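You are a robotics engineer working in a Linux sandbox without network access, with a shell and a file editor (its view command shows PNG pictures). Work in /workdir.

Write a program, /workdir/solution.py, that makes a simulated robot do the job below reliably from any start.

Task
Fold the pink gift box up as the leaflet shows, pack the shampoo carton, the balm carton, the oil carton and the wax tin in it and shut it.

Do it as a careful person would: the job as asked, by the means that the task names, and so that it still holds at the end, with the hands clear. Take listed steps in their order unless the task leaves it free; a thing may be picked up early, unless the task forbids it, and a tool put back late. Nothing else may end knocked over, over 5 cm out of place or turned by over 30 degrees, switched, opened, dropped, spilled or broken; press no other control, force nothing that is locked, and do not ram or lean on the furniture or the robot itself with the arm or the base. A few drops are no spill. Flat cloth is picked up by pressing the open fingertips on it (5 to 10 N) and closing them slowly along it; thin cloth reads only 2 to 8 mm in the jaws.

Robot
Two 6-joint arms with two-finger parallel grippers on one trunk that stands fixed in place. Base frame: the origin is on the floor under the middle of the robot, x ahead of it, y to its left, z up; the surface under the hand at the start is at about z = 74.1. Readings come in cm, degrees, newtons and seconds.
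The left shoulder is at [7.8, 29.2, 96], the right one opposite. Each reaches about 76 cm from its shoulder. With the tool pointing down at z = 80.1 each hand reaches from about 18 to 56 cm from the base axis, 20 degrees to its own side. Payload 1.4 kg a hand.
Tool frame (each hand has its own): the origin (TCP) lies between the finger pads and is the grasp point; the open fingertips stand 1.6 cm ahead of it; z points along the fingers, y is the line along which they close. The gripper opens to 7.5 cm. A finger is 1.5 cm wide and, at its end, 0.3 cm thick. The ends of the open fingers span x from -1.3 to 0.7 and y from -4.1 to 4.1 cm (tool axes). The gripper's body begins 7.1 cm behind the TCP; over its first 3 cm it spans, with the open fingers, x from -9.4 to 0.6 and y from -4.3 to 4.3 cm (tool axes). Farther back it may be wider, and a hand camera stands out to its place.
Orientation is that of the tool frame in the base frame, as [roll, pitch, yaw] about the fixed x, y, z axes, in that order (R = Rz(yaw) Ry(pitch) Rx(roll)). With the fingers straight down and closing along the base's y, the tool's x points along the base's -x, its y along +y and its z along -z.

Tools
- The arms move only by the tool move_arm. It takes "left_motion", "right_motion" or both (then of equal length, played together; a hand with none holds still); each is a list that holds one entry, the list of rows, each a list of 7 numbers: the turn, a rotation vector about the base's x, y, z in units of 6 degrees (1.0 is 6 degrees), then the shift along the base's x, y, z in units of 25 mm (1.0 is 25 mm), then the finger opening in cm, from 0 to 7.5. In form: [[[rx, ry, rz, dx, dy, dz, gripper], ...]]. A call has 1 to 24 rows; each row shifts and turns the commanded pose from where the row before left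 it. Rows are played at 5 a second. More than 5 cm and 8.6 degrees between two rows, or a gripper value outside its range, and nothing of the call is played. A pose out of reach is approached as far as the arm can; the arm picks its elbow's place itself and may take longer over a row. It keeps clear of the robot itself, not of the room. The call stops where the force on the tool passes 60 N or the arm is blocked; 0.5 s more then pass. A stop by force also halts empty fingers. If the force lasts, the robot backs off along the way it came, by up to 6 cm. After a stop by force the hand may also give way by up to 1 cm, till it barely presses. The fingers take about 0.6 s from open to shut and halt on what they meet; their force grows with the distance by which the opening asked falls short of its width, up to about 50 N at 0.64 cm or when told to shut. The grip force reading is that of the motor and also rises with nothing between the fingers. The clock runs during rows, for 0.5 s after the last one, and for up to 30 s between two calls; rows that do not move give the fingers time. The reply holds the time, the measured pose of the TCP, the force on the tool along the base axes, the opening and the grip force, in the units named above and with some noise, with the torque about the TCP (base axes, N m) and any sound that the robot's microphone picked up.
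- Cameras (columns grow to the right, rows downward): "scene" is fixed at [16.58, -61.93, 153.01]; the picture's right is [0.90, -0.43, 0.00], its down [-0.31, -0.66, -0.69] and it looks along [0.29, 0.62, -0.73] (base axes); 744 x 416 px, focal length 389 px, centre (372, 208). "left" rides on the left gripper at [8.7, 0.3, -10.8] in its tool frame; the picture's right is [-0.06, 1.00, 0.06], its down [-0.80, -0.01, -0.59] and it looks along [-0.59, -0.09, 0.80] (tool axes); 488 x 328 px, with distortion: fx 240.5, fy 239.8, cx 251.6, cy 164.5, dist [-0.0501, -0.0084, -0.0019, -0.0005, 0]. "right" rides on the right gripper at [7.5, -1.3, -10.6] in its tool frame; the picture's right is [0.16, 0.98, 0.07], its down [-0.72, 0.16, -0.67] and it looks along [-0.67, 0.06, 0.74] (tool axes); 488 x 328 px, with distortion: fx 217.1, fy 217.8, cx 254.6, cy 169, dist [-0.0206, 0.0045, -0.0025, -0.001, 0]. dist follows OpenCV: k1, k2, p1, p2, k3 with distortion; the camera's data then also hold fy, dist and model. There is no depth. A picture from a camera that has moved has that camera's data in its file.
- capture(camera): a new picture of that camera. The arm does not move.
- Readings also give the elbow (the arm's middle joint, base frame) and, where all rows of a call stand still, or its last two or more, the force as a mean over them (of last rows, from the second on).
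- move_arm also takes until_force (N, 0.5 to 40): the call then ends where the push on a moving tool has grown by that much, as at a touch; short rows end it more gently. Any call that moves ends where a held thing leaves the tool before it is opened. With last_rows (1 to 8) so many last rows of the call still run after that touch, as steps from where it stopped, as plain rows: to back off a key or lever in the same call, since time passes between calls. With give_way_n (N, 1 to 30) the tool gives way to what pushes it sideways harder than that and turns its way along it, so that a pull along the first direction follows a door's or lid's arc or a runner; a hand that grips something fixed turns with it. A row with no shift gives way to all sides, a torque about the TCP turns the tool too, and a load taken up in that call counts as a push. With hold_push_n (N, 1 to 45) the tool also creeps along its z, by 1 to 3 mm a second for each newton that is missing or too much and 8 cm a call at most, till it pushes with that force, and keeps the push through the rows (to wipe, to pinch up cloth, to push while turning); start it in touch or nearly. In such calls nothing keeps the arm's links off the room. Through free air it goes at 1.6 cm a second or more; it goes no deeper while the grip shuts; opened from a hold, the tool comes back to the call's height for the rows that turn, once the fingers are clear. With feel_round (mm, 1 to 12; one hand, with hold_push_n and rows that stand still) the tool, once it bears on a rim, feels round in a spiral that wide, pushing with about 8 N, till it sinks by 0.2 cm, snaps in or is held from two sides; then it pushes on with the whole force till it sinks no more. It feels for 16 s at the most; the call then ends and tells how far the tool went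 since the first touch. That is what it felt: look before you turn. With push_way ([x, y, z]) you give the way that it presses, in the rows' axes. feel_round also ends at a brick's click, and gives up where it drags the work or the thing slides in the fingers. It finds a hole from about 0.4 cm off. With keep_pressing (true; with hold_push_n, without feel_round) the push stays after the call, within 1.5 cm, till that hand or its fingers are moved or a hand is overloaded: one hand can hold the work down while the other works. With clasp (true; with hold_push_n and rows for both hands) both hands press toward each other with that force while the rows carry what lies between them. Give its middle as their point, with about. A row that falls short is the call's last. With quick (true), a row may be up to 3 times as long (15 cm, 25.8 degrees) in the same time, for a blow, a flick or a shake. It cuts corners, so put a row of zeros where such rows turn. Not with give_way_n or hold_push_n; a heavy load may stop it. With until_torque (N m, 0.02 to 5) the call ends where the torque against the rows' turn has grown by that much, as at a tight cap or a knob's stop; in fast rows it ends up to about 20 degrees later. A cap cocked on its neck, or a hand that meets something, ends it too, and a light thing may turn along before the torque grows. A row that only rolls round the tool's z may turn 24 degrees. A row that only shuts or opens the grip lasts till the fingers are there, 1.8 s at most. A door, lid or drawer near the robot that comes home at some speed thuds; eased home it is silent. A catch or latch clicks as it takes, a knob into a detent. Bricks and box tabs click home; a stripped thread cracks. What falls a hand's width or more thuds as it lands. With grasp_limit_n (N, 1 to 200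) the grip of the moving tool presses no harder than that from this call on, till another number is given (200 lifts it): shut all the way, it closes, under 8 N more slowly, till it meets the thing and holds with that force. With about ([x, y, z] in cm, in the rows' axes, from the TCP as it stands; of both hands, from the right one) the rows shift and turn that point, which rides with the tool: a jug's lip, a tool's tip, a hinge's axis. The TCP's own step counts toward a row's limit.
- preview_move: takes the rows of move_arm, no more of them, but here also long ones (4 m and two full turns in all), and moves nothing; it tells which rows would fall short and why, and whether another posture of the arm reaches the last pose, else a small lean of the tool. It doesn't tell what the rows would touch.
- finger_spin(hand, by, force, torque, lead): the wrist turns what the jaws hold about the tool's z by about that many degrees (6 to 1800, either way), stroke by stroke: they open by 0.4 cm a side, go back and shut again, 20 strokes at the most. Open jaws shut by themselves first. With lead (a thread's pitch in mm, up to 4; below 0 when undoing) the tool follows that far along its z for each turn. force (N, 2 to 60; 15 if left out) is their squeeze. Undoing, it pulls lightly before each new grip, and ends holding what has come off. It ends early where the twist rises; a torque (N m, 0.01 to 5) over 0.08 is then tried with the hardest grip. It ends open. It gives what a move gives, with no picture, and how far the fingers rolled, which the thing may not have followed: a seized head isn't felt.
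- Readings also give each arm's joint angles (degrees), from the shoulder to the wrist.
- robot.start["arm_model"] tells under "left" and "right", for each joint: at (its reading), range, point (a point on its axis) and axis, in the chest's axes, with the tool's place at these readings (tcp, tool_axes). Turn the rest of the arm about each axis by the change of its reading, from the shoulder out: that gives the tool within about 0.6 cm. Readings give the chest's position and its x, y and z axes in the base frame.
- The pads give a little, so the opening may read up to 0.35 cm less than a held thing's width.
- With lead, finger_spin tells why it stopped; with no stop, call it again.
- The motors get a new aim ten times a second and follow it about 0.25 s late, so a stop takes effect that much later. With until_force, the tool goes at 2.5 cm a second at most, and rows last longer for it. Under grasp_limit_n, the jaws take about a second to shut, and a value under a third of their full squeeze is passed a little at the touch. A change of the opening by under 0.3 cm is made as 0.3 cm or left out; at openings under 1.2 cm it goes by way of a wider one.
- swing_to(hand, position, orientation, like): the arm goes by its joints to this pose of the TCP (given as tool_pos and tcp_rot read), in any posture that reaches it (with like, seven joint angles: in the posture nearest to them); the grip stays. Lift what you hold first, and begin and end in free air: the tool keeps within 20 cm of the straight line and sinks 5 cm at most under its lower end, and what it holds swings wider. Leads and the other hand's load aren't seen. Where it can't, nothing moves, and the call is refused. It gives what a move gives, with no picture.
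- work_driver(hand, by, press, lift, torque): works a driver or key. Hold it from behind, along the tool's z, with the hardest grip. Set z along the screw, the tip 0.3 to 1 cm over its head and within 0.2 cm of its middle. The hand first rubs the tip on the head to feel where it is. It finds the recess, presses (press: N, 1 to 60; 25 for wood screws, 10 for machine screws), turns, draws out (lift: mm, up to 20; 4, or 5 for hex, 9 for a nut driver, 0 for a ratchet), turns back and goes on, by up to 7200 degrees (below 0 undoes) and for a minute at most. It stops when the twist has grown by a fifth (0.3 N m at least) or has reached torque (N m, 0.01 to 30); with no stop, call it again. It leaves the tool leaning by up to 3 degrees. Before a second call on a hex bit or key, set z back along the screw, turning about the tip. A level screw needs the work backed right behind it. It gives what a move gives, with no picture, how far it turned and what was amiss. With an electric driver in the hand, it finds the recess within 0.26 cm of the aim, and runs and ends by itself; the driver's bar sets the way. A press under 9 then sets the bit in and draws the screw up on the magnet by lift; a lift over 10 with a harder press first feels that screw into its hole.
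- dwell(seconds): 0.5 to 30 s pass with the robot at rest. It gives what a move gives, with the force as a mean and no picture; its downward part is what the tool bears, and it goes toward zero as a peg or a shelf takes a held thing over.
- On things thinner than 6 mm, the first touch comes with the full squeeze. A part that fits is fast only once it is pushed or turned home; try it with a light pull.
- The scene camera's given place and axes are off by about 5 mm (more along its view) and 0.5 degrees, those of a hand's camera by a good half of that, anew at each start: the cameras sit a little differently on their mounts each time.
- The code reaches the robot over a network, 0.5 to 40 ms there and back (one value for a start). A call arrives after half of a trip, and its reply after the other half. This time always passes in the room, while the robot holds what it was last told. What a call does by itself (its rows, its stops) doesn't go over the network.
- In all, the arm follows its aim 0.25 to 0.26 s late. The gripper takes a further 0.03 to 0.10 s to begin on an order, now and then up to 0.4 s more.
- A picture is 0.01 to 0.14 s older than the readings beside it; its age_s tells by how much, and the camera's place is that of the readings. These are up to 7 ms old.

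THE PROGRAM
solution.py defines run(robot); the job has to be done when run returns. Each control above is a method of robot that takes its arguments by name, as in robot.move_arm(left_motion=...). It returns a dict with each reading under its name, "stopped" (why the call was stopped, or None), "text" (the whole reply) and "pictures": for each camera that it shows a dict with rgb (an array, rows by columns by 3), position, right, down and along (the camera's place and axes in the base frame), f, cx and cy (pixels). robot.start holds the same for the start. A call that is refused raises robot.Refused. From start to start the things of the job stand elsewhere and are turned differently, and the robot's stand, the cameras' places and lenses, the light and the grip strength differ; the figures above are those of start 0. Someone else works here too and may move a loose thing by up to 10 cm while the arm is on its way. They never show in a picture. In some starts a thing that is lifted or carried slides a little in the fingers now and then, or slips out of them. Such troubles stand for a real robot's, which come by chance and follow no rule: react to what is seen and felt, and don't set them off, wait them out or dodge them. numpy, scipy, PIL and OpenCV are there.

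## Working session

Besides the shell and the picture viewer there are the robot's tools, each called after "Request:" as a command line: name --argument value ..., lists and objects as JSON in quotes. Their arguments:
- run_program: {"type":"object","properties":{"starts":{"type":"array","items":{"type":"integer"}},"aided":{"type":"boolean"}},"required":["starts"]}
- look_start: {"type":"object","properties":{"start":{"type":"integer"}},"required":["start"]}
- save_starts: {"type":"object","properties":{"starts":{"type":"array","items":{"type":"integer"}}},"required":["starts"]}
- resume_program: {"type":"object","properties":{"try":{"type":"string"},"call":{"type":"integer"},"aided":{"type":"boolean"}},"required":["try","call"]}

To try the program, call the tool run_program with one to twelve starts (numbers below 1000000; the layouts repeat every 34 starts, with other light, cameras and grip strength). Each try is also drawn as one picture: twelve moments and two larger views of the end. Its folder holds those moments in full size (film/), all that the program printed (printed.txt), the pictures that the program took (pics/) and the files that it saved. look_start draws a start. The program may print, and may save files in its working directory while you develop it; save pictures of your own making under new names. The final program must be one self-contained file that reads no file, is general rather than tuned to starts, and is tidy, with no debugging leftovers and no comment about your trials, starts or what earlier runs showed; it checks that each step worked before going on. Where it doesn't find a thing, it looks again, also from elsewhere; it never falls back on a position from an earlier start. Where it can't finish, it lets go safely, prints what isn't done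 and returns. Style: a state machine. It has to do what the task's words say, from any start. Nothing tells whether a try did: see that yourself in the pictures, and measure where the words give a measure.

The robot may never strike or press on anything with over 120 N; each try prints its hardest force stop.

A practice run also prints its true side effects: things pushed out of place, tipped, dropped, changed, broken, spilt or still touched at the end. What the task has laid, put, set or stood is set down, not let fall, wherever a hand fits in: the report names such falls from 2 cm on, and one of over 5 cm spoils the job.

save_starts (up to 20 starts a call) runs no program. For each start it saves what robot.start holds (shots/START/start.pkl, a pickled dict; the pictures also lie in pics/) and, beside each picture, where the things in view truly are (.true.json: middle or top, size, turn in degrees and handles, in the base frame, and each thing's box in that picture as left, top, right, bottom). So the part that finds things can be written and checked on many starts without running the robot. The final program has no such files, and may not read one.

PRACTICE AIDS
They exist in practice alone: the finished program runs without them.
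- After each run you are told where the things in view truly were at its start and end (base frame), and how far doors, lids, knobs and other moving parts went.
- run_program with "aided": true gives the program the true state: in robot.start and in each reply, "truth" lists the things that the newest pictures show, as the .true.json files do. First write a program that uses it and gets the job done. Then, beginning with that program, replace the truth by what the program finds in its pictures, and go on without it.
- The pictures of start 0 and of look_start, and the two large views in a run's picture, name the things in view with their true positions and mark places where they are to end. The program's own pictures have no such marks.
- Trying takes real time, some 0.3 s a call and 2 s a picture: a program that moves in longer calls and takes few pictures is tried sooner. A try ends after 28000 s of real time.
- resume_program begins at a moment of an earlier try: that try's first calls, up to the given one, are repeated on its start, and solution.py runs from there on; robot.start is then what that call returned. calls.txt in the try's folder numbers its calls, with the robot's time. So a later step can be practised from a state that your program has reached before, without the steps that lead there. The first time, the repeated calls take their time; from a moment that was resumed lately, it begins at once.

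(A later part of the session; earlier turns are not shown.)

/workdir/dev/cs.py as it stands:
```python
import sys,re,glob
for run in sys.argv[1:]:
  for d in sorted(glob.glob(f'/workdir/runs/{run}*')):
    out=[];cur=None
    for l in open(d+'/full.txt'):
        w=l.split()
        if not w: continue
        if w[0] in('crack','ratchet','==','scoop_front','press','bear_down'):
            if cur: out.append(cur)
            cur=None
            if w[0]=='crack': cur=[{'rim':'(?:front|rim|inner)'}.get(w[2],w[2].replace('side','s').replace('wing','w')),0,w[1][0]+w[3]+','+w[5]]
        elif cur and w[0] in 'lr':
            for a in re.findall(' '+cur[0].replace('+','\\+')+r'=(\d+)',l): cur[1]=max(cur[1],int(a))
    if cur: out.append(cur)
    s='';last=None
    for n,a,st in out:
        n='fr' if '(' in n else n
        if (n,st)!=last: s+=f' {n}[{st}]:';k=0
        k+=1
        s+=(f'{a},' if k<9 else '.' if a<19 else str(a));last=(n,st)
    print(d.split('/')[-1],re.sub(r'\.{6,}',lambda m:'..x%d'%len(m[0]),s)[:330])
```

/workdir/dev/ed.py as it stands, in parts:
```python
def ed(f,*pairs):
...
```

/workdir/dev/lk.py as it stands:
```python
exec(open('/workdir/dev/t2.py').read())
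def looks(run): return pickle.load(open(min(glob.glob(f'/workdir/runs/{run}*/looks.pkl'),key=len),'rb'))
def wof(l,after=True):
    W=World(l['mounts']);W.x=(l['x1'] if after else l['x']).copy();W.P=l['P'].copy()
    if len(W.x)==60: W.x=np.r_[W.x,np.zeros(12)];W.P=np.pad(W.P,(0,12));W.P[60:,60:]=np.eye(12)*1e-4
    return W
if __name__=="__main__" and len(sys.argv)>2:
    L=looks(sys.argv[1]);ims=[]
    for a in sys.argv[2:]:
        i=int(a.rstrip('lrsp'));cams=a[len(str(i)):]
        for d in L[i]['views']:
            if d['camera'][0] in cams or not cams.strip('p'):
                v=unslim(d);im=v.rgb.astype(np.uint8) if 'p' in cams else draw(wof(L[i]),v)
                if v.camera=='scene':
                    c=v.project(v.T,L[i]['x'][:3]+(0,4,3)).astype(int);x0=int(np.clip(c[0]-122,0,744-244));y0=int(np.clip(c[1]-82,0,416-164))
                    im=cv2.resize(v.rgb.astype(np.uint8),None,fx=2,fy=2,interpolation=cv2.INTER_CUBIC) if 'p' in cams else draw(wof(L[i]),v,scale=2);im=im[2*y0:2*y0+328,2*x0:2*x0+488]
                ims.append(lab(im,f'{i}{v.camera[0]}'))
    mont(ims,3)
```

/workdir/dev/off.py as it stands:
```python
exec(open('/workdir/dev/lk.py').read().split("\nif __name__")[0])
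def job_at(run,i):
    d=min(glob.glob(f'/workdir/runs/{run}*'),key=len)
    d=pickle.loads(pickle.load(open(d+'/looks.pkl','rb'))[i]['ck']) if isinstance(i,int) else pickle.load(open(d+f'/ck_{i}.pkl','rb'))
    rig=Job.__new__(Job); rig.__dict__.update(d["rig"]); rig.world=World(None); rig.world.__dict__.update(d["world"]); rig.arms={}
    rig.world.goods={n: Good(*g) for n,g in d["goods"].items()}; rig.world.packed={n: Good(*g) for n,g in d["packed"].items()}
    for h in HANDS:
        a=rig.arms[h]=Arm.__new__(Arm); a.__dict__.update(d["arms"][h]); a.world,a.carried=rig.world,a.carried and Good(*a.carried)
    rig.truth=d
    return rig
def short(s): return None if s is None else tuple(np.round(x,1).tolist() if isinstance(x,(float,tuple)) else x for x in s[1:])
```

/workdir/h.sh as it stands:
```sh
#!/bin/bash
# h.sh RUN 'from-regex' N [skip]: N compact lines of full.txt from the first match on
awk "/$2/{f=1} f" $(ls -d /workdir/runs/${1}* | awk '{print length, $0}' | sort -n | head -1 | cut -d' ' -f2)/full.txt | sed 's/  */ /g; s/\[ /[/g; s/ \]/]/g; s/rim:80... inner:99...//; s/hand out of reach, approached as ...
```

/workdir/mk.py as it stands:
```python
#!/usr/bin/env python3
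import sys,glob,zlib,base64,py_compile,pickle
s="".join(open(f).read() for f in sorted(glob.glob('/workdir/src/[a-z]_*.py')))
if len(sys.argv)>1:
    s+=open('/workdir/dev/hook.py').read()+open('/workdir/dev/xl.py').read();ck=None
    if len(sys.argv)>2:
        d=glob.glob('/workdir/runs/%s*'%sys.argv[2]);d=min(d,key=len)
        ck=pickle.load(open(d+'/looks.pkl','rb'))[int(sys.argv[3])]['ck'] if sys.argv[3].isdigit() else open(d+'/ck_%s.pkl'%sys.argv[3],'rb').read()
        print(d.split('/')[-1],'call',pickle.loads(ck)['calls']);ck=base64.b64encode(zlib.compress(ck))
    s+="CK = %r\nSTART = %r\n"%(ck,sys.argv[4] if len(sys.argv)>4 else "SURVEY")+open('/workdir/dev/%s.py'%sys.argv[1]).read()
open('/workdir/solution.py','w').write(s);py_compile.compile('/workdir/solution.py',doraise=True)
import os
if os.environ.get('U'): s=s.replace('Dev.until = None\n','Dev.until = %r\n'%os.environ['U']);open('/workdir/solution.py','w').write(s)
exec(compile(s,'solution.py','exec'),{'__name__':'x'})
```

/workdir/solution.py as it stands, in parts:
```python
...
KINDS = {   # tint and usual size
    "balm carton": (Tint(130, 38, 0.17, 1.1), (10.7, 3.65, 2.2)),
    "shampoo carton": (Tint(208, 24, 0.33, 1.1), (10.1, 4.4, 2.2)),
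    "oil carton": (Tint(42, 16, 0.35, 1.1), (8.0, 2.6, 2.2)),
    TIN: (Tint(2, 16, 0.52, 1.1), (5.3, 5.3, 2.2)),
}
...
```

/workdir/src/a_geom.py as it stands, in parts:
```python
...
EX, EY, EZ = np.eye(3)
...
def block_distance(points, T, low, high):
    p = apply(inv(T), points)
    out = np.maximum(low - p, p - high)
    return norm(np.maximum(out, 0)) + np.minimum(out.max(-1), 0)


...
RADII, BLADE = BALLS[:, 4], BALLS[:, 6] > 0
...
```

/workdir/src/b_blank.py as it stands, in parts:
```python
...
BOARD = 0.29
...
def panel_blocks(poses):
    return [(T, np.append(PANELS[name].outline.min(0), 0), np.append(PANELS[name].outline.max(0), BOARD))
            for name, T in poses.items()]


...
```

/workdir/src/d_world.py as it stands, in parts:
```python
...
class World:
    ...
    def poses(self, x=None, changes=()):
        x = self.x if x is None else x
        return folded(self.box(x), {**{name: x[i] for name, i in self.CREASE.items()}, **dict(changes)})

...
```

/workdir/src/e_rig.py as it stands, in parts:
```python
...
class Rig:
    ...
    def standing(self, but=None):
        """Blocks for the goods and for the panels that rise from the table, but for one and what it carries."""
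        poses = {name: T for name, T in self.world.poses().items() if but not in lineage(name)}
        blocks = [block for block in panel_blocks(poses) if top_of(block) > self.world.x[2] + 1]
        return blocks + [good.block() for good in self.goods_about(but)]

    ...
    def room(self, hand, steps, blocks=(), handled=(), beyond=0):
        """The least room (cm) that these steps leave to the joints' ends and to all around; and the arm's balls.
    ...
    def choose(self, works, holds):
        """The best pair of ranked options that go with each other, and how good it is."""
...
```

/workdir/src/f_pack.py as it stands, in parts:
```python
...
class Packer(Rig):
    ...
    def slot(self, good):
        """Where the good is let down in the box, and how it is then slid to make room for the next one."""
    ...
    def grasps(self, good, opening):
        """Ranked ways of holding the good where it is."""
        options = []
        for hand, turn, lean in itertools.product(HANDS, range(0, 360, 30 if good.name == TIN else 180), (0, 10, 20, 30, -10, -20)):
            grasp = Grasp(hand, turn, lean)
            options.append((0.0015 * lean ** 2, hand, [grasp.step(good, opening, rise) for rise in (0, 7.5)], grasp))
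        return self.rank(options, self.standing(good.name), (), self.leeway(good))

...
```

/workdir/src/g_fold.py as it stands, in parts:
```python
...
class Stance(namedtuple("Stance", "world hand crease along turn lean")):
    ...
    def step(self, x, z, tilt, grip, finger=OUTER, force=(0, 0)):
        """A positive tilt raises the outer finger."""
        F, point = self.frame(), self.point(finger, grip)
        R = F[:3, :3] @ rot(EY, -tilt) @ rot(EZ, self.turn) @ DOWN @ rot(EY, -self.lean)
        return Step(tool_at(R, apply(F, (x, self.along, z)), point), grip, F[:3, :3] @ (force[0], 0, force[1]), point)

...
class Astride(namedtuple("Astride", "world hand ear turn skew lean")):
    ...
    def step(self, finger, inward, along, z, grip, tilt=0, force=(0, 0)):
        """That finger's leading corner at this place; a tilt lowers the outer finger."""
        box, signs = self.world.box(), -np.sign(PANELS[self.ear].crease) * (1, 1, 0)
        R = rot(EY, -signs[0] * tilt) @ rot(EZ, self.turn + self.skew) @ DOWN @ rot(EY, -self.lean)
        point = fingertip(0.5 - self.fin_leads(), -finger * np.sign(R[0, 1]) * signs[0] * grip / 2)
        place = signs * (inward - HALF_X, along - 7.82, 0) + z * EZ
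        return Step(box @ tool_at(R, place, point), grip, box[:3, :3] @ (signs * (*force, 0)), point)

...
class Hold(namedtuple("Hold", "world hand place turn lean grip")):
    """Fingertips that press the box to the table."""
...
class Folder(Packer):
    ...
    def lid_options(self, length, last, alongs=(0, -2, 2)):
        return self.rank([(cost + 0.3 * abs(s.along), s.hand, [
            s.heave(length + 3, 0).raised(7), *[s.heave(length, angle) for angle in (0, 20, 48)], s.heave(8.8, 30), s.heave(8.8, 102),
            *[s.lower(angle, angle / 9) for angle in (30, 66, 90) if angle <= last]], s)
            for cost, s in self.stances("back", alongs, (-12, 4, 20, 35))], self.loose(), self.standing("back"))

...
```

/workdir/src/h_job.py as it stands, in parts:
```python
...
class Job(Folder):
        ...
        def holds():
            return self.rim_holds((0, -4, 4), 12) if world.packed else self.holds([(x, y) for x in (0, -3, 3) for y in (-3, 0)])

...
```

```bash
cd /workdir && C='s/  */ /g; s/\[ /[/g; s/ \]/]/g'; ./h.sh 119_start14 '== raise_back' 2000 | awk '/== shut/{exit} {print}' | grep -n "be+=\|^==\|^ stow\|^ spread\|^ drag\|^ press" | grep -v "CK" | cut -c1-130 | tail -32; echo; for f in runs/10[5-9]*/full.txt runs/11[0-5]*/full.txt runs/119*/full.txt; do grep -A2 "passed its limit" $f | sed "$C" | sed 's/the force on the tool passed its limit//; s/(the readings.*//' | grep -v "^--" | cut -c1-115 | tr '\n' '|' | sed "s#^#$(dirname $f | cut -c6-) #; s/\$/\n/"; done
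```

```text
1:== raise_back
35: press right [-3.0, -3.0, 0.3] 330 3 3.0 14
59:== fold_tucks
64: press right [0.0, -3.0, 0.3] 90 20 6.0 12
101: press right [0.0, -3.0, 0.3] 90 20 6.0 12
207: press right [0.0, -3.0, 0.3] 90 20 6.0 12
283:== pack
293: stow Grasp(hand='left', turn=180, lean=20)
318: stow Grasp(hand='right', turn=0, lean=0)
328: r [1.8 4.6 1.1] m [0. -0. 0.] F [0 1 0] g4.6/12 be+=83
330: r [1.4 4.8 1.3] m [0.2 0. 0.2] F [0 0 0] g5.6/0 be+=74
344: stow Grasp(hand='right', turn=0, lean=0)
369: stow Grasp(hand='left', turn=60, lean=-10)

105_start1  >> stopped in row 12 (right hand):  at 60 N | r [6.5 -5.7 1.4] m [0.7 0.3 0.9] F [-1 -1 -4] g2.3/1 s+=83 box=45.2,-5.3,-29,t0|SETBACK the right arm was stopped play ['fold_sides', 'crease', 'f']|
105_start17  >> stopped in row 2 (left hand):  at 60 N | l [-6.6 0.2 0.5] m [0.2 0.2 0.2] F [-1 1 1] g5.5/0 s-=24 s+=86 box=39.9,2.0,9,t0|SETBACK the left arm was stopped play ['fold_sides', 'crease', 'f']|
105_start5  >> stopped in row 6 (left hand):  at 60 N | l [0.3 32.8 0.7] m [0.3 0.2 -0.1] F [0 -1 0] g0.3/0 |SETBACK the left arm was stopped play ['shut', 'swing_lid', 'f']|
108_start22  >> stopped in row 2 (left hand):  at 60 N | l [-5.8 0.3 0.8] m [-1. -0.3 0.9] F [0 1 -1] g4.8/0 s-=31 box=43.0,9.3,173,t0|SETBACK the left arm was stopped after_stop ['fold_sides', 'crease', 'f']|
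108_start24  >> stopped in row 1 (left hand):  at 60 N | l [6.5 5.9 0.4] m [-0.4 -0.1 0.1] F [0 -1 -1] g6.5/0 s+=26 box=43.9,-4.3,25,t0|SETBACK the left arm was stopped after_stop ['fold_sides', 'crease', 'f']|
108_start25  >> stopped in row 2 (right hand):  at 60 N | r [7.9 -2.8 0.8] m [1.5 0.2 0.5] F [-1 0 1] g4.0/0 s+=35 box=35.7,-5.8,5,t0|SETBACK the right arm was stopped after_stop ['fold_sides', 'crease', 'f']|
108_start27  >> stopped in row 17 (right hand):  at 66 N | l [1.9 17.7 12.3] m [1.9 3.3 9.3] F [1 0 1] g0.2/0 s-=89 lid=42 box=39.2,-16.0,-33,t12|SETBACK the left arm was stopped after_stop ['raise_back', 'f', 'raise_lid']|
109_start24  >> stopped in row 13 (right hand):  at 62 N |force stopped in row 13 (right hand):  at 62 N |after None L [38.99, 21.55, 76.35] [0.1, -0.7, 0.7] R [37.23, -32.33, 76.01] [-0.7, -0.6, 6.4]|after L None L [38.99, 21.55, 76.35] [0.0, -0.1, 0.5] R [37.23, -32.33, 76.01] [-0.8, -0.7, 6.6]|
119_start31  >> stopped in row 9 (right hand):  at 112 N | l [-9.9 5.1 2.1] m [-1. 0.5 -0.1] F [0 0 -2] g0.6/36 be-=172 back=-2 s-=92 front=2 box=41.9,-0.3,0,t2|SETBACK the left arm was stopped after_stop ['fold_ears', 'f', 'turn_ear']|
```

```bash
cd /workdir && python3 dev/lk.py 119_start2 56 | tail -3; python3 dev/cs.py 119_start6; grep "  crack\|  ratchet\|SETBACK\|slide\|drag" runs/119_start6/full.txt | cut -c1-60 | uniq -c | head -50
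```

```text
119_start6  s-[l-6,-12]:10,12,13,32, s+[l6,12]:11,13, s+[l6,-3]:11,12,12,14,14,11,12,11,..x16
      4   crack left side- -6 -90 -12 4.7 2.7
      5   ratchet left side- -6 -90 -12 4.7 172
      1 SETBACK the box has crept away crease ['fold_sides', 'crease
      1   drag [42.4  0.  26.5]
      2   ratchet left side- -3 90 4 4.7 172
      2   crack left side+ 6 -90 12 4.7 2.7
      1 SETBACK the card's edge slips off the finger count_slip ['fo
      1   drag [39.4  0.  26.5]
      3   crack left side+ 6 -90 -3 4.7 2.7
      1 SETBACK the card's edge slips off the finger count_slip ['fo
      3   crack left side+ 6 -90 -3 4.7 2.7
      1 SETBACK the card's edge slips off the finger count_slip ['fo
      3   crack left side+ 6 -90 -3 4.7 2.7
      1 SETBACK the card's edge slips off the finger count_slip ['fo
      3   crack left side+ 6 -90 -3 4.7 2.7
      1 SETBACK the card's edge slips off the finger count_slip ['fo
      3   crack left side+ 6 -90 -3 4.7 2.7
      1 SETBACK the card's edge slips off the finger count_slip ['fo
      3   crack left side+ 6 -90 -3 4.7 2.7
      1 SETBACK the card's edge slips off the finger count_slip ['fo
      3   crack left side+ 6 -90 -3 4.7 2.7
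      1 SETBACK the card's edge slips off the finger count_slip ['fo
      3   crack left side+ 6 -90 -3 4.7 2.7
      1 SETBACK the card's edge slips off the finger count_slip ['fo
```

View /workdir/v/a.png

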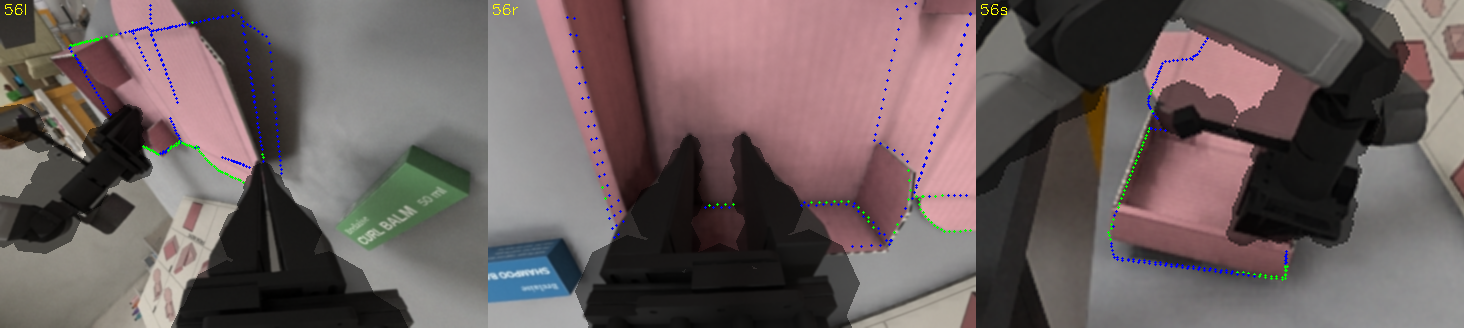

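```bash
cd /workdir && C='s/  */ /g; s/\[ /[/g; s/ \]/]/g'; ./h.sh 119_start2 'look#55 ' 9; grep -B10 "SETBACK the box has been" runs/119_start29/full.txt | sed "$C" | cut -c1-120 | head -9; echo; ./h.sh 119_start31 'look#52 ' 1;  grep -n "look#5[0-3] \|  press" runs/119_start31/full.txt | sed -n 1,12p | cut -c1-80; ./h.sh 119_start31 'look#50 ' 8; echo; awk '/crack left side\+ 6 -90 -3/{n++} n==5{print}' runs/119_start6/full.txt | sed "$C" | cut -c1-100 | head -24; sed -n '/^BALLS\|^def ball_places/,/^$/p' src/a_geom.py; sed -n 152,185p src/a_geom.py
```

```text
 look#55 c552 lrs 0.93 [0.2 -0.1 -0.1 0.3] 
 press right [3.0, -3.0, 0.3] 0 -20 3.0 14
 r [2.9 -2.9 1.8] m [-0.1 0.1 0.5] F [3 1 -5] g3.0/0 
 r [3. -2.9 1.8] m [0. 0.1 0.5] F [-2 -1 -6] g3.0/0 
 r [3.1 -2.9 1.8] m [0.1 0.1 0.5] F [-2 -1 -7] g3.0/0 
 r [4.3 -2.8 1.5] m [1.3 0.2 1.2] F [1 2 -25] g3.0/0 back=3 box=34.8,-7.5,-11,t11
 raise_lid left back 0 -90 4 flap 32
 l [0. 34.2 7.6] m [0. -0. 0.] F [1 0 0] g0.1/0 
 look#56 c560 lrs 0.32 [0.2 0.1 -0.1 -0.1] 
 look#66 c623 lrs 0.89 [-0.3 0.1 -0.1 -0.5] rim:80/86 inner:99/93
 press right [3.0, -3.0, 0.3] 0 -20 3.0 14
 r [3. -3. 1.8] m [-0. 0. 0.5] F [2 1 -3] g2.9/0 
 r [3. -3. 1.8] m [-0. 0. 0.5] F [2 0 -6] g2.9/0 
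 r [3. -3. 1.8] m [0. 0. 0.6] F [0 0 -6] g2.9/0 
 r [4.3 -2.9 1.5] m [1.3 0.1 1.2] F [1 1 -23] g2.9/0 back=3 box=35.9,-16.1,9,t12
 raise_lid left back 0 -90 -12 flap 32
 l [0. 34.1 7.4] m [0. 0. -0.1] F [-1 0 0] g0.2/0 
 look#67 c631 lrs 0.23 [-0.1 0.2 -0.1 -1.3] rim:80/86 inner:99/93

 look#52 c436 lrs 0.84 [-0.1 -0.3 0. 0.] be-:48/47
19:  press left [0.0, 6.0, 0.3] 60 3 2.0 8
30:  press left [0.0, 6.0, 0.3] 240 3 2.0 8
40:  press left [0.0, 6.0, 0.3] 270 3 2.0 8
50:  press left [0.0, 6.0, 0.3] 240 3 2.0 8
62:  press left [0.0, 6.0, 0.3] 270 3 2.0 8
280:  press left [-4.0, 10.5, 0.3] 60 3 6.0 15
321:  press right [0.0, -16.0, 0.3] 330 3 6.0 15
348:  press left [0.0, 16.0, 0.3] 30 3 6.0 15
375: look#50 c423 lrs 0.86 [-0.1 -0.2  0.  -0.1] 
376:  press right [0.0, -16.0, 0.3] 0 3 6.0 15
381: look#51 c427 l 0.81 [-0.1 -0.3  0.  -0. ] 
388: look#52 c436 lrs 0.84 [-0.1 -0.3  0.   0. ] be-:48/47
 look#50 c423 lrs 0.86 [-0.1 -0.2 0. -0.1] 
 press right [0.0, -16.0, 0.3] 0 3 6.0 15
 r [-0.1 -16. 1.3] m [-0.1 -0. -0.] F [1 1 0] g5.9/0 
 r [-0. -16. 0.3] m [-0. 0. 0.] F [1 1 -15] g5.8/0 
 poke_ear left back ear- -90 0 36
 l [-13.3 9.8 6.2] m [-0.2 0.2 -0.1] F [0 -1 -1] g6.8/0 
 look#51 c427 l 0.81 [-0.1 -0.3 0. -0.] 
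 l [-13.3 9.7 1.4] m [-0.2 0.1 0.1] F [-1 -2 -2] g6.8/0 

 crack left side+ 6 -90 -3 4.7 2.7
 l [6.7 6.1 2.5] m [-0.1 0.1 -0.] F [1 -1 0] g7.5/0 
 look#53 c532 l 0.86 [-0.1 0.1 -0.3 -0.3] 
 l [6.7 6.2 1.1] m [-0.1 0.2 -0.1] F [0 -1 0] g7.5/0 
 l [6.7 6.2 1.1] m [-0.1 0.2 -0.1] F [1 -1 -1] g7.5/0 
 l [6.8 6. 1.2] m [0. -0. -0.] F [1 0 0] g7.5/0 
 l [6.9 5.9 0.8] m [0.1 -0.1 0.5] F [0 1 -7] g7.5/0 
 l [6.6 6. -0.] m [-0.2 0. -0.3] F [4 -4 -47] g7.5/0 
 l [6.4 5.9 -0.] m [-0.4 -0.1 -0.3] F [-1 -1 -45] g7.5/0 
 l [6.4 5.9 -0.] m [-0.4 -0.1 -0.3] F [-4 1 -45] g7.5/0 
 l [6.4 5.9 -0.] m [-0.4 -0.1 -0.3] F [-2 -2 -45] g7.5/0 
 l [6.4 5.9 -0.] m [-0.4 -0.1 -0.3] F [-4 2 -45] g7.5/0 
 l [6.4 5.9 -0.] m [-0.4 -0.1 -0.3] F [-4 0 -46] g7.5/0 
 l [6.4 5.9 -0.1] m [-0.4 -0.1 -0.3] F [-3 0 -44] g7.5/0 
 l [6.4 5.9 -0.1] m [-0.4 -0.1 -0.4] F [-2 -5 -45] g7.0/17 
 l [6.4 5.6 -0.] m [-0. -0.3 0.] F [-13 1 -47] g7.0/17 s+=3
 l [6.4 5.7 -0.] m [0. 0. 0.] F [-9 -2 -46] g6.9/17 s+=7
 l [6.4 5.6 -0.] m [-0. -0. -0.] F [-11 -2 -44] g6.9/18 s+=9
 l [6.4 5.6 -0.] m [0. -0. 0.] F [-11 -1 -46] g6.9/17 s+=11
 l [6.4 5.6 -0.] m [-0. -0. 0.] F [-10 -2 -47] g6.9/18 
 l [6.4 5.6 0.] m [-0. 0. 0.] F [-10 0 -46] g6.9/17 s+=14
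 l [6.2 5.6 -0.] m [-0.2 -0. -0.1] F [-11 1 -47] g6.4/0 s+=0
 l [7.1 5.5 0.6] m [0.7 -0. 0.6] F [0 0 -26] g7.4/0 
 l [6.9 5.8 2.7] m [-0.1 -0.2 0.2] F [-1 3 1] g7.5/0 
BALLS = arm_balls()
RADII, BLADE = BALLS[:, 4], BALLS[:, 6] > 0

def ball_places(hand, q, grip):
    F = frames(hand, q)[..., BALLS[:, 0].astype(int), :3, :]
    local = BALLS[:, 1:4] + np.multiply.outer(grip / 2, np.outer(BALLS[:, 5], EY))
    return np.einsum("...ij,...j->...i", F[..., :3], local) + F[..., 3]


def arm_balls():
    """Balls that cover an arm: frame, place in it, radius, which finger carries it, and whether it is a finger's blade."""
    balls = []
    for k in (1, -1):
        balls += [(6, x, k * y, z, r, k, 1) for x, y, z, r in (
            (-0.1, 0.1, 1.1, 0.5), (-0.5, 0.3, 0, 0.9), (-0.5, 0.5, -1.5, 1.0), (-2.2, 0.4, -1.6, 0.9),
            (-0.9, 1.1, -3.3, 1.4), (-3.4, 1.0, -3.6, 1.4))]
        balls += [(6, x, k * 2, -6.6, 1.7, k, 0) for x in (-1.1, -4.4, -7.8)]
        balls += [(6, x, k * 2.4, -8, 2.1, 0, 0) for x in (-1.6, -7.2)]
    balls += [(6, x, 0, z, r, 0, 0) for x, z, r in (
        (-1, -6.8, 1.4), (-7.8, -6.8, 1.4), (-4.4, -11.5, 3.2), (-4.4, -16.6, 3.5),
        (2.5, -13, 1.0), (6, -13, 1.0), (9.3, -12.2, 2.0))]
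    balls += [(3, -4, 0, -7.4, 3.3, 0, 0), (3, -3, 0, -3.5, 3, 0, 0), (3, 0, 0, 0, 4, 0, 0)]
    balls += [(2, x, 0, 6, 3.5, 0, 0) for x in (4, 9, 14, 19)] + [(2, 0, 0, 0, 4.5, 0, 0)]
    return np.array(balls, float)


BALLS = arm_balls()
RADII, BLADE = BALLS[:, 4], BALLS[:, 6] > 0


def ball_places(hand, q, grip):
    F = frames(hand, q)[..., BALLS[:, 0].astype(int), :3, :]
    local = BALLS[:, 1:4] + np.multiply.outer(grip / 2, np.outer(BALLS[:, 5], EY))
    return np.einsum("...ij,...j->...i", F[..., :3], local) + F[..., 3]


def pad(across=0.0):
    """A fingertip's corner on the camera's side, so far from the middle along the closing line."""
    return np.array([0.4, across, 1.6])


def tool_at(R, place, point=pad()):
```

```bash
cd /workdir && C='s/  */ /g; s/\[ /[/g; s/ \]/]/g'; awk '/== shut/{n++} n>=1' runs/119_start14/full.txt | sed "$C" | grep "=\|SETBACK" | grep -v "^== [fp]\|CK pack" | sed 's/fe.=[0-9]* //g; s/front=.*inner=[0-9]* //' | cut -c1-125 | sed -n 6,42p; cat src/f_pack.py | sed -n 1,213p | awk '/def slot|def grasps|def stow|def pick/{f=1} /def seek_goods|def set_down|def draw_near|def confirm|def review/{f=0} f'; grep -n -A12 "^def panel_blocks" src/*.py | cut -d- -f3-
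```

```text
== recover
 l [0.3 11.3 6.] m [0.1 0.1 0.5] F [0 -1 -1] g0.2/0 lid=67 be-=91 back=42 be+=93
 l [0.2 11.8 5.9] m [-0.1 0.4 -0.1] F [0 -1 1] g3.7/0 lid=58 back=55
 r [-0.8 -8.6 1.8] m [0.2 0.6 0.9] F [2 -1 -2] g3.5/0 lid=62 back=62 be+=100 box=40.7,-6.3,-5,t2
 l [0.5 12.3 10.6] m [0.3 0.6 0.1] F [0 -1 0] g3.7/0 lid=59 back=54 be+=93
 r [-0.7 -8.6 7.9] m [0.1 -0.1 0.4] F [-4 0 2] g3.6/0 back=52 box=40.6,-6.2,-4,t0
 l [-9.5 43.9 17.4] m [-0.1 -0.4 0.] F [1 0 0] g3.7/0 back=15
 r [-8.4 -27.6 17.4] m [-0.1 0.1 -0.] F [-2 0 0] g3.6/0 lid=38
CK fold_tucks c1031 t=1408 w-=98 lid=38 be-=90 flap=60 back=15 rim=80 w+=93 s-=90 be+=93 s+=89 box=40.6,-6.2,-4,t0
== shut
 l [0.1 19.5 11.8] m [0.1 0.2 -0.] F [0 0 0] g0.4/0 back=19
 l [0.2 14.5 3.] m [0.2 0.1 0.] F [0 0 0] g0.4/0 back=16
 l [0.6 7.6 8.] m [0.6 0.7 1.2] F [5 -9 -7] g0.3/0 lid=62 be-=99 back=64 be+=110 box=40.6,-6.6,-5,t0
SETBACK the back wall did not come up swing_lid ['shut', 'swing_lid']
== recover
 l [0.8 8.2 8.] m [0.1 0. 0.] F [1 -1 0] g0.3/0 lid=60 be-=93 back=66 be+=104
 r [-0.7 -8.9 0.8] m [0. 0.1 0.] F [1 2 -1] g0.2/0 be-=91 be+=100
 l [1. 8.9 7.7] m [0.2 0.7 -0.3] F [0 -2 1] g3.7/0 back=64
 r [-0.7 -8.2 1.8] m [0.1 0.7 0.9] F [3 0 -2] g3.6/0 be-=101 back=68 be+=111 box=42.2,-4.6,-14,t5
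 l [2. 9.7 11.] m [1. 0.8 0.3] F [-1 -2 0] g3.7/0 be-=91 back=65 be+=101
 r [-0.5 -8.1 7.8] m [0.2 0.1 0.3] F [1 0 1] g3.7/0 lid=62 back=60 be+=93 box=42.1,-4.6,-14,t0
 l [-12.7 41.1 17.7] m [0.1 -0.8 0.3] F [0 0 0] g3.7/0 back=20
 r [-6.9 -29.7 17.2] m [-0. 0.2 -0.2] F [1 0 1] g3.7/0 lid=39
CK fold_tucks c1109 t=1513 w-=98 lid=39 be-=91 flap=60 back=20 rim=80 w+=92 s-=90 be+=93 s+=89 box=42.1,-4.6,-14,t0
== shut
 l [0.3 7.2 7.7] m [0.3 0.3 0.8] F [3 -6 -4] g0.2/0 lid=60 be-=96 back=66 be+=103 box=41.9,-5.3,-14,t0
SETBACK the back wall did not come up swing_lid ['shut', 'swing_lid']
== recover
 l [0.4 8.5 7.6] m [0. 0.2 0.] F [2 -1 -1] g0.2/0 be-=92 be+=95
 r [-0.9 -8.3 1.9] m [0.1 0.7 0.9] F [0 -2 -3] g3.7/0 be-=95 be+=102 box=43.4,-3.5,-21,t1
 l [1.1 10.3 10.8] m [0.7 1. 0.3] F [0 0 0] g3.7/0 be-=91 back=60 be+=93
 l [-20.1 37.1 17.3] m [0.3 -0.6 -0.1] F [-1 0 1] g3.7/0 back=21
 r [-2.9 -32.1 17.5] m [-0. 0. 0.1] F [-1 0 1] g3.8/0 lid=40
CK fold_tucks c1186 t=1616 w-=98 lid=40 be-=90 flap=60 back=21 rim=80 w+=92 s-=90 be+=93 s+=89 box=43.4,-3.5,-21,t0
== shut
 l [0.1 7.6 7.3] m [0.1 0.7 0.5] F [0 -5 -4] g0.3/0 lid=59 be-=98 back=68 be+=104 box=43.2,-4.1,-21,t0
SETBACK the back wall did not come up swing_lid ['shut', 'swing_lid']
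    def slot(self, good):
        """Where the good is let down in the box, and how it is then slid to make room for the next one."""
        (length, width, _), packed = good.size, [other.corners() for other in self.world.packed.values()]
        if not packed:
            x, y, turn, slide = width / 2 - 7.2, 0.2, 90, (0, 0)
        elif len(packed) == 1:
            left = packed[0][:, 0].max()
            x, y, turn = (left + 8.9) / 2, 6.8 - width / 2, 0
            slide = (min(left + 0.1, 7.1 - length) + length / 2 - x, 0.2)
        elif len(packed) == 2:
            back = packed[1][:, 1].min()
            x, y, turn = 7.0 - width / 2, (back - 7.35) / 2, 90
            slide = (0, back - length / 2 - 0.1 - y)
        else:
            x, y = (packed[0][:, 0].max() + packed[2][:, 0].min()) / 2, (packed[1][:, 1].min() - 6.5) / 2
            turn, slide = 0, (0, 0)
        box = self.world.box()
        return good._replace(T=box @ pose(rot(EZ, turn), (x, y, BOARD))), box[:3, :2] @ slide

    def grasps(self, good, opening):
        """Ranked ways of holding the good where it is."""
        options = []
        for hand, turn, lean in itertools.product(HANDS, range(0, 360, 30 if good.name == TIN else 180), (0, 10, 20, 30, -10, -20)):
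            grasp = Grasp(hand, turn, lean)
            options.append((0.0015 * lean ** 2, hand, [grasp.step(good, opening, rise) for rise in (0, 7.5)], grasp))
        return self.rank(options, self.standing(good.name), (), self.leeway(good))

    def leeway(self, good):
        """How far a hand may enter the leaflet's space, since the good lies free there."""
        return max(7 - self.off_leaflet(good.place()), 0)

    def pick(self, good, grasp):
        arm = self.arms[grasp.hand]
        opening = 2.4 if self.room(grasp.hand, [grasp.step(good, 2.4)], self.standing(good.name))[0] > 1 else 1.2
        self.alone(grasp.hand, grasp.step(good, opening))
        good = self.confirm(grasp.hand, good)
        arm.settle(grasp.step(good, opening, 3))
        good = self.world.goods[good.name] = self.confirm(grasp.hand, good)
        arm.settle(grasp.step(good, opening, BITE + 0.6))
        arm.go(grasp.step(good, opening), speed=0.4, rest=1)
        if arm.miss(grasp.step(good, opening))[2] > 0.6:
            raise Setback(f"the fingers do not pass the {good.name}")
        arm.go(grasp.step(good, -1.2), rest=6, grasp_limit_n=9)
        if abs(arm.width - good.size[1]) > 0.7:
            raise Setback(f"the {good.name} is not in the jaws")
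        arm.carry(good)
        del self.world.goods[good.name]
        self.lift(grasp.hand)

    def check_load(self, arm):
        """Looks at the box, and at how the good now sits in the jaws."""
        view = self.look([arm.hand])[0]
        seen = self.sight(view, arm.carried.moved(arm.place()))
        if arm.width < arm.carried.size[1] - 0.9:
            raise Setback(f"the {arm.carried.name} has slipped out")
        if seen:
            arm.carry(seen)

    def stow(self, grasp):
        """Sets the carried good down in its slot."""
        arm, world = self.arms[grasp.hand], self.world

        def above(rise):
            step = grasp.step(self.slot(arm.carried)[0], 0)
            held, slot = arm.carried.moved(step.T), self.slot(arm.carried)[0]
            return Step(pose(p=slot.place() - held.place() + rise * EZ) @ step.T, arm.grip, point=step.point)

        self.alone(arm.hand, above(0))
        for _ in range(3):
            for rise in (5.8, 3.0):
                self.check_load(arm)
                arm.settle(above(rise))
            arm.go(above(1.2), speed=0.4, rest=1)
            if arm.miss(above(1.2))[2] < 0.5:
                break
            arm.go(above(5.8))
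            world.loosen_box(0.5, 2)
            self.review(arm.hand)
        else:
            raise Setback(f"the {arm.carried.name} does not go into its place")
        slid = above(0.15)._replace(T=pose(p=self.slot(arm.carried)[1]) @ above(0.15).T)
        arm.go(above(0.5), slid.raised(0.3), slid.raised(-0.15)._replace(force=-2 * EZ), speed=0.3, rest=1)
        world.packed[arm.carried.name] = arm.carried.moved(inv(world.box()) @ slid.raised(-0.15).T)
        self.open_jaws(arm)
        world.loosen_box(0.5, 2)
        self.review(arm.hand)

    def open_jaws(self, arm):
        arm.carried = None
        arm.relax()
        arm.go(arm.here()._replace(grip=min(arm.width + 1.0, WIDE)), speed=0.4, rest=2, grasp_limit_n=200)
        arm.go(arm.here().raised(2), speed=0.5)
        self.lift(arm.hand)

src/b_blank.py:107:def panel_blocks(poses):
    return [(T, np.append(PANELS[name].outline.min(0), 0), np.append(PANELS[name].outline.max(0), BOARD))
            for name, T in poses.items()]


def hits(poses, eye, targets):
    """For each panel and each ray from the eye through a target: how far along they meet (1 at the target)."""
    T, numbers = np.array(list(poses.values())), [[NAMES.index(name)] for name in poses]
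    start = np.einsum("pji,pj->pi", T[:, :3, :3], eye - T[:, :3, 3])[:, None]
    way = (targets - eye) @ T[:, :3, :3]
    face = MID + np.multiply.outer((0, MID), np.sign(start[..., 2] - MID))
    t = (face - start[..., 2]) / np.where(abs(way[..., 2]) < 1e-6, 1e-6, way[..., 2])
    hit = (t > 0) & (panel_at(start[..., :2] + t[..., None] * way[..., :2]) == numbers)
```

```bash
cd /workdir && cat > dev/q6.py <<'E'
exec(open('/workdir/dev/off.py').read())
import sys
j=job_at('119_start14',int(sys.argv[1])); g=j.world.goods[KINDS[1]]
print([(round(o[0],1),*o[4]) for o in j.grasps(j.slot(g)[0],0) if o[4].lean in (0,20,-10)])
j=job_at('119_start2',54); w=j.world
raised = panel_blocks(w.poses(changes={"back": 90, "lid": 30}))
H=j.holds([(x, y) for x in (0, -3, 3) for y in (-3, -4.2)], raised[5:7], grip=3.0)
print([(round(o[0],1),round(o[1],1),short(o[4])) for o in H if o[2]=='right'][:4])
r=j.choose(j.lid_options(23.6, 0), H); print(r[0], short(r[1]), short(r[2]))
E
L=$(awk '/stow Grasp/{n++} n==1' runs/119_start14/full.txt | grep -o "look#[0-9]*" | sed -n 4p | cut -c6-); echo $L; ./mk.py x1; python3 dev/q6.py $L
python3 - <<'E'
exec(open('dev/ed.py').read())
ed('src/a_geom.py', '''(-0.9, 1.1, -3.3, 1.4), (-3.4, 1.0, -3.6, 1.4))]''','''(-0.9, 1.1, -3.3, 1.4), (-3.4, 1.0, -3.6, 1.4), (-5.7, 1.2, -4.9, 1.1))]''')
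E
./mk.py x1; python3 dev/q6.py $L; grep -n -A22 "def review" src/f_pack.py | cut -d- -f2-; grep -n -A30 "def update" src/d_world.py | cut -d- -f2-; grep -n "look#" runs/119_start14/full.txt | sed -n '94,97p' | cut -c1-60; ./h.sh 119_start14 '== raise_back' 58 | grep "back=" | cut -c1-100
```

```text
84
193:    def review(self, hand):
        """Measures where the packed goods lie."""
        world, view = self.world, self.look([hand, "scene"])[0]
        for name, good in world.packed.items():
            seen = self.sight(view, good.moved(world.box()))
            if seen:
                world.packed[name] = seen.moved(inv(world.box()))

    def set_down(self, arm, blocks=()):
        """Lowers the carried good on a free spot of the table, away from these blocks too."""
        good, blocks, options = arm.carried, [*blocks, *self.standing(), *panel_blocks(self.world.poses())], []
        for x, y, turn in itertools.product(range(28, 53, 4), range(8, 53, 4), range(0, 360, 45)):
            lying = good._replace(T=pose(rot(EZ, turn), (x, y * SIDE[arm.hand], self.world.x[2])))
            gap = min(self.inland(lying.dots()).min(), *(block_distance(lying.dots(), *block).min() for block in blocks))
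            step = Step(lying.T @ inv(good.T), arm.grip)
            options.append((0.02 * y - min(gap, 5), arm.hand, [step, step.raised(7.5)], step))
        step = self.best(self.rank(options))[1]
        self.lift(arm.hand)
        self.alone(arm.hand, step)
        arm.go(step.raised(1), step._replace(force=-2 * EZ), speed=0.6, rest=1)
        self.open_jaws(arm)
280:    def update(self, views, doubts):
        """Like observe; but if the box is not where it was, doubts the arms too, and then searches for it anew."""
        x, P = self.x.copy(), self.P.copy()
        self.match = self.observe(views, doubts)
        for far, enough in ((False, 0.72), (True, 0.6 * (len(views) > 1))):
            if self.match < enough:
                first, self.x, self.P = (self.x, self.P, self.match), x.copy(), P.copy()
                if far:
                    self.find_box(views, self.x[3] + np.arange(-45, 46, 3))
                else:
                    self.loosen_box(0.6, 1.5)
                    for hand in {view.camera for view in views} - {"scene"}:
                        self.loosen_arm(hand, 0.8)
                self.match = self.observe(views, doubts)
                if self.match <= first[2] + 0.1:
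                    self.x, self.P, self.match = first
861: look#93 c938 l 0.82 [ 0.3 -0.1  0.1  0.8] be+:88/74
865: look#94 c942 l 0.80 [ 0.3 -0.1  0.1  0.9] be+:87/74
875: look#95 c953 ls 0.89 [ 0.3 -0.1  0.1  0.9] be+:87/74
881: look#96 c958 lrs 0.85 [ 0.3 -0.1  0.1  0.8] be+:86/74
 l [0.5 22.7 15.9] m [0.5 0.3 -0.1] F [0 -2 0] g0.3/0 lid=23 flap=24 back=28
 l [0.4 14.7 3.3] m [0.4 0.3 0.3] F [0 -3 0] g0.3/0 lid=42 back=12
 l [0.4 6.9 8.7] m [0.4 0. 1.9] F [1 -8 -6] g0.3/0 lid=20 back=91
 l [0.2 31.9 10.9] m [0.2 -0.2 0.4] F [1 0 0] g0.3/0 lid=28 flap=11 back=46
CK raise_back c599 t=844 lid=28 be-=90 flap=11 back=46 fe-=90 rim=80 front=90 inner=99 s-=91 be+=93 Traceback (most recent call last):
  File "/workdir/dev/q6.py", line 3, in <module>
    j=job_at('119_start14',int(sys.argv[1])); g=j.world.goods[KINDS[1]]
                                                              ~~~~~^^^
KeyError: 1
Traceback (most recent call last):
  File "/workdir/dev/q6.py", line 3, in <module>
    j=job_at('119_start14',int(sys.argv[1])); g=j.world.goods[KINDS[1]]
                                                              ~~~~~^^^
KeyError: 1
```

```bash
cd /workdir && sed -i 's/KINDS\[1\]/"shampoo carton"/' dev/q6.py; python3 dev/q6.py 84; sed -i 's/, (-5.7, 1.2, -4.9, 1.1))/)/' solution.py; python3 dev/q6.py 84
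```

```text
[(np.float64(0.5), 'left', 0, 20), (np.float64(0.5), 'right', 0, 20), (np.float64(0.3), 'right', 0, 0), (np.float64(0.3), 'right', 0, -10)]
[(np.float64(0.6), np.float64(0.4), ('right', [3.0, -3.0, 0.3], 0, -20, 3.0)), (np.float64(0.2), np.float64(0.4), ('right', [3.0, -4.2, 0.3], 0, -20, 3.0)), (np.float64(0.1), np.float64(0.1), ('right', [0.0, -4.2, 0.3], 330, 3, 3.0)), (np.float64(0.1), np.float64(0.2), ('right', [-3.0, -3.0, 0.3], 330, 3, 3.0))]
-5.104471776817663 ('left', 'back', 0, -90, 4) ('right', [3.0, -3.0, 0.3], 0, -20, 3.0)
[(np.float64(0.5), 'left', 0, 20), (np.float64(0.5), 'right', 0, 20), (np.float64(0.3), 'right', 0, 0), (np.float64(0.3), 'right', 0, -10)]
[(np.float64(0.6), np.float64(0.4), ('right', [3.0, -3.0, 0.3], 0, -20, 3.0)), (np.float64(0.2), np.float64(0.4), ('right', [3.0, -4.2, 0.3], 0, -20, 3.0)), (np.float64(0.1), np.float64(0.1), ('right', [0.0, -4.2, 0.3], 330, 3, 3.0)), (np.float64(0.1), np.float64(0.2), ('right', [-3.0, -3.0, 0.3], 330, 3, 3.0))]
-5.104471776817663 ('left', 'back', 0, -90, 4) ('right', [3.0, -3.0, 0.3], 0, -20, 3.0)
```

```bash
cd /workdir && head -5 dev/lk.py | cut -c1-200; cat > dev/q6.py <<'E'
exec(open('/workdir/dev/off.py').read())
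for run,L in (('119_start2',54),('119_start29',66),('115_start28',58)):
    j=job_at(run,L); w=j.world; arm=j.arms['right']; print(run,w.x[:4].round(1))
    raised = panel_blocks(w.poses(changes={"back": 90, "lid": 30}))[5:7]; out=[]
    for place,turn,lean in itertools.product([(x,y) for x in (0,-3,3) for y in (-1.5,-3,-4.2)],range(0,360,30),(-20,-8,3,20,35)):
        h=Hold(w,'right',(*place,BOARD),turn,lean,3.0); st=[h.step(-22*EZ),h.step().raised(7.2)]
        r0,b=j.room('right',st)
        if r0>0:
            out.append((round(min(r0,j.room('right',st,j.standing())[0],j.room('right',st,raised)[0]),1),place,turn,lean,round(r0,1),*[round(min((block_distance(b[:2],*k)-RADII+1).min() for k in K),1) for K in (j.standing(),raised)]))
    for o in sorted(out,reverse=True)[:7]: print(*o)
E
python3 dev/q6.py
```

```text
exec(open('/workdir/dev/t2.py').read())
def looks(run): return pickle.load(open(min(glob.glob(f'/workdir/runs/{run}*/looks.pkl'),key=len),'rb'))
def wof(l,after=True):
    W=World(l['mounts']);W.x=(l['x1'] if after else l['x']).copy();W.P=l['P'].copy()
    if len(W.x)==60: W.x=np.r_[W.x,np.zeros(12)];W.P=np.pad(W.P,(0,12));W.P[60:,60:]=np.eye(12)*1e-4
119_start2 [ 34.7  -7.5  74.7 -10.9]
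0.6 (3, -3) 0 -20 3.1 0.6 0.7
0.2 (3, -1.5) 300 -8 5.7 0.9 0.2
0.2 (3, -4.2) 0 -20 3.5 0.2 1.4
0.2 (0, -1.5) 300 -8 5.7 0.9 0.2
0.2 (-3, -1.5) 300 -8 5.3 0.9 0.2
0.1 (3, -4.2) 330 3 6.9 0.1 1.0
0.1 (0, -4.2) 330 3 6.9 0.1 1.0
119_start29 [ 35.3 -16.1  73.    8.5]
0.7 (3, -1.5) 270 -8 5.7 0.8 0.7
0.7 (0, -1.5) 270 -8 5.7 0.8 0.7
0.7 (-3, -1.5) 270 -8 5.7 0.8 0.7
0.6 (3, -3) 270 3 6.9 0.7 0.6
0.6 (0, -3) 270 3 6.9 0.7 0.6
0.6 (-3, -3) 270 3 6.9 0.7 0.6
0.4 (3, -1.5) 270 3 6.9 1.9 0.4
115_start28 [37.4 -7.5 74.2  0.4]
0.7 (3, -1.5) 270 3 1.4 1.9 0.7
0.7 (3, -1.5) 270 -8 2.5 0.8 0.7
0.7 (0, -1.5) 270 3 0.7 1.9 0.7
0.7 (0, -1.5) 270 -8 1.9 0.8 0.7
0.7 (-3, -1.5) 270 -8 1.1 0.8 0.7
0.6 (3, -3) 270 3 2.1 0.7 0.6
0.6 (0, -3) 270 3 1.5 0.7 0.6
```

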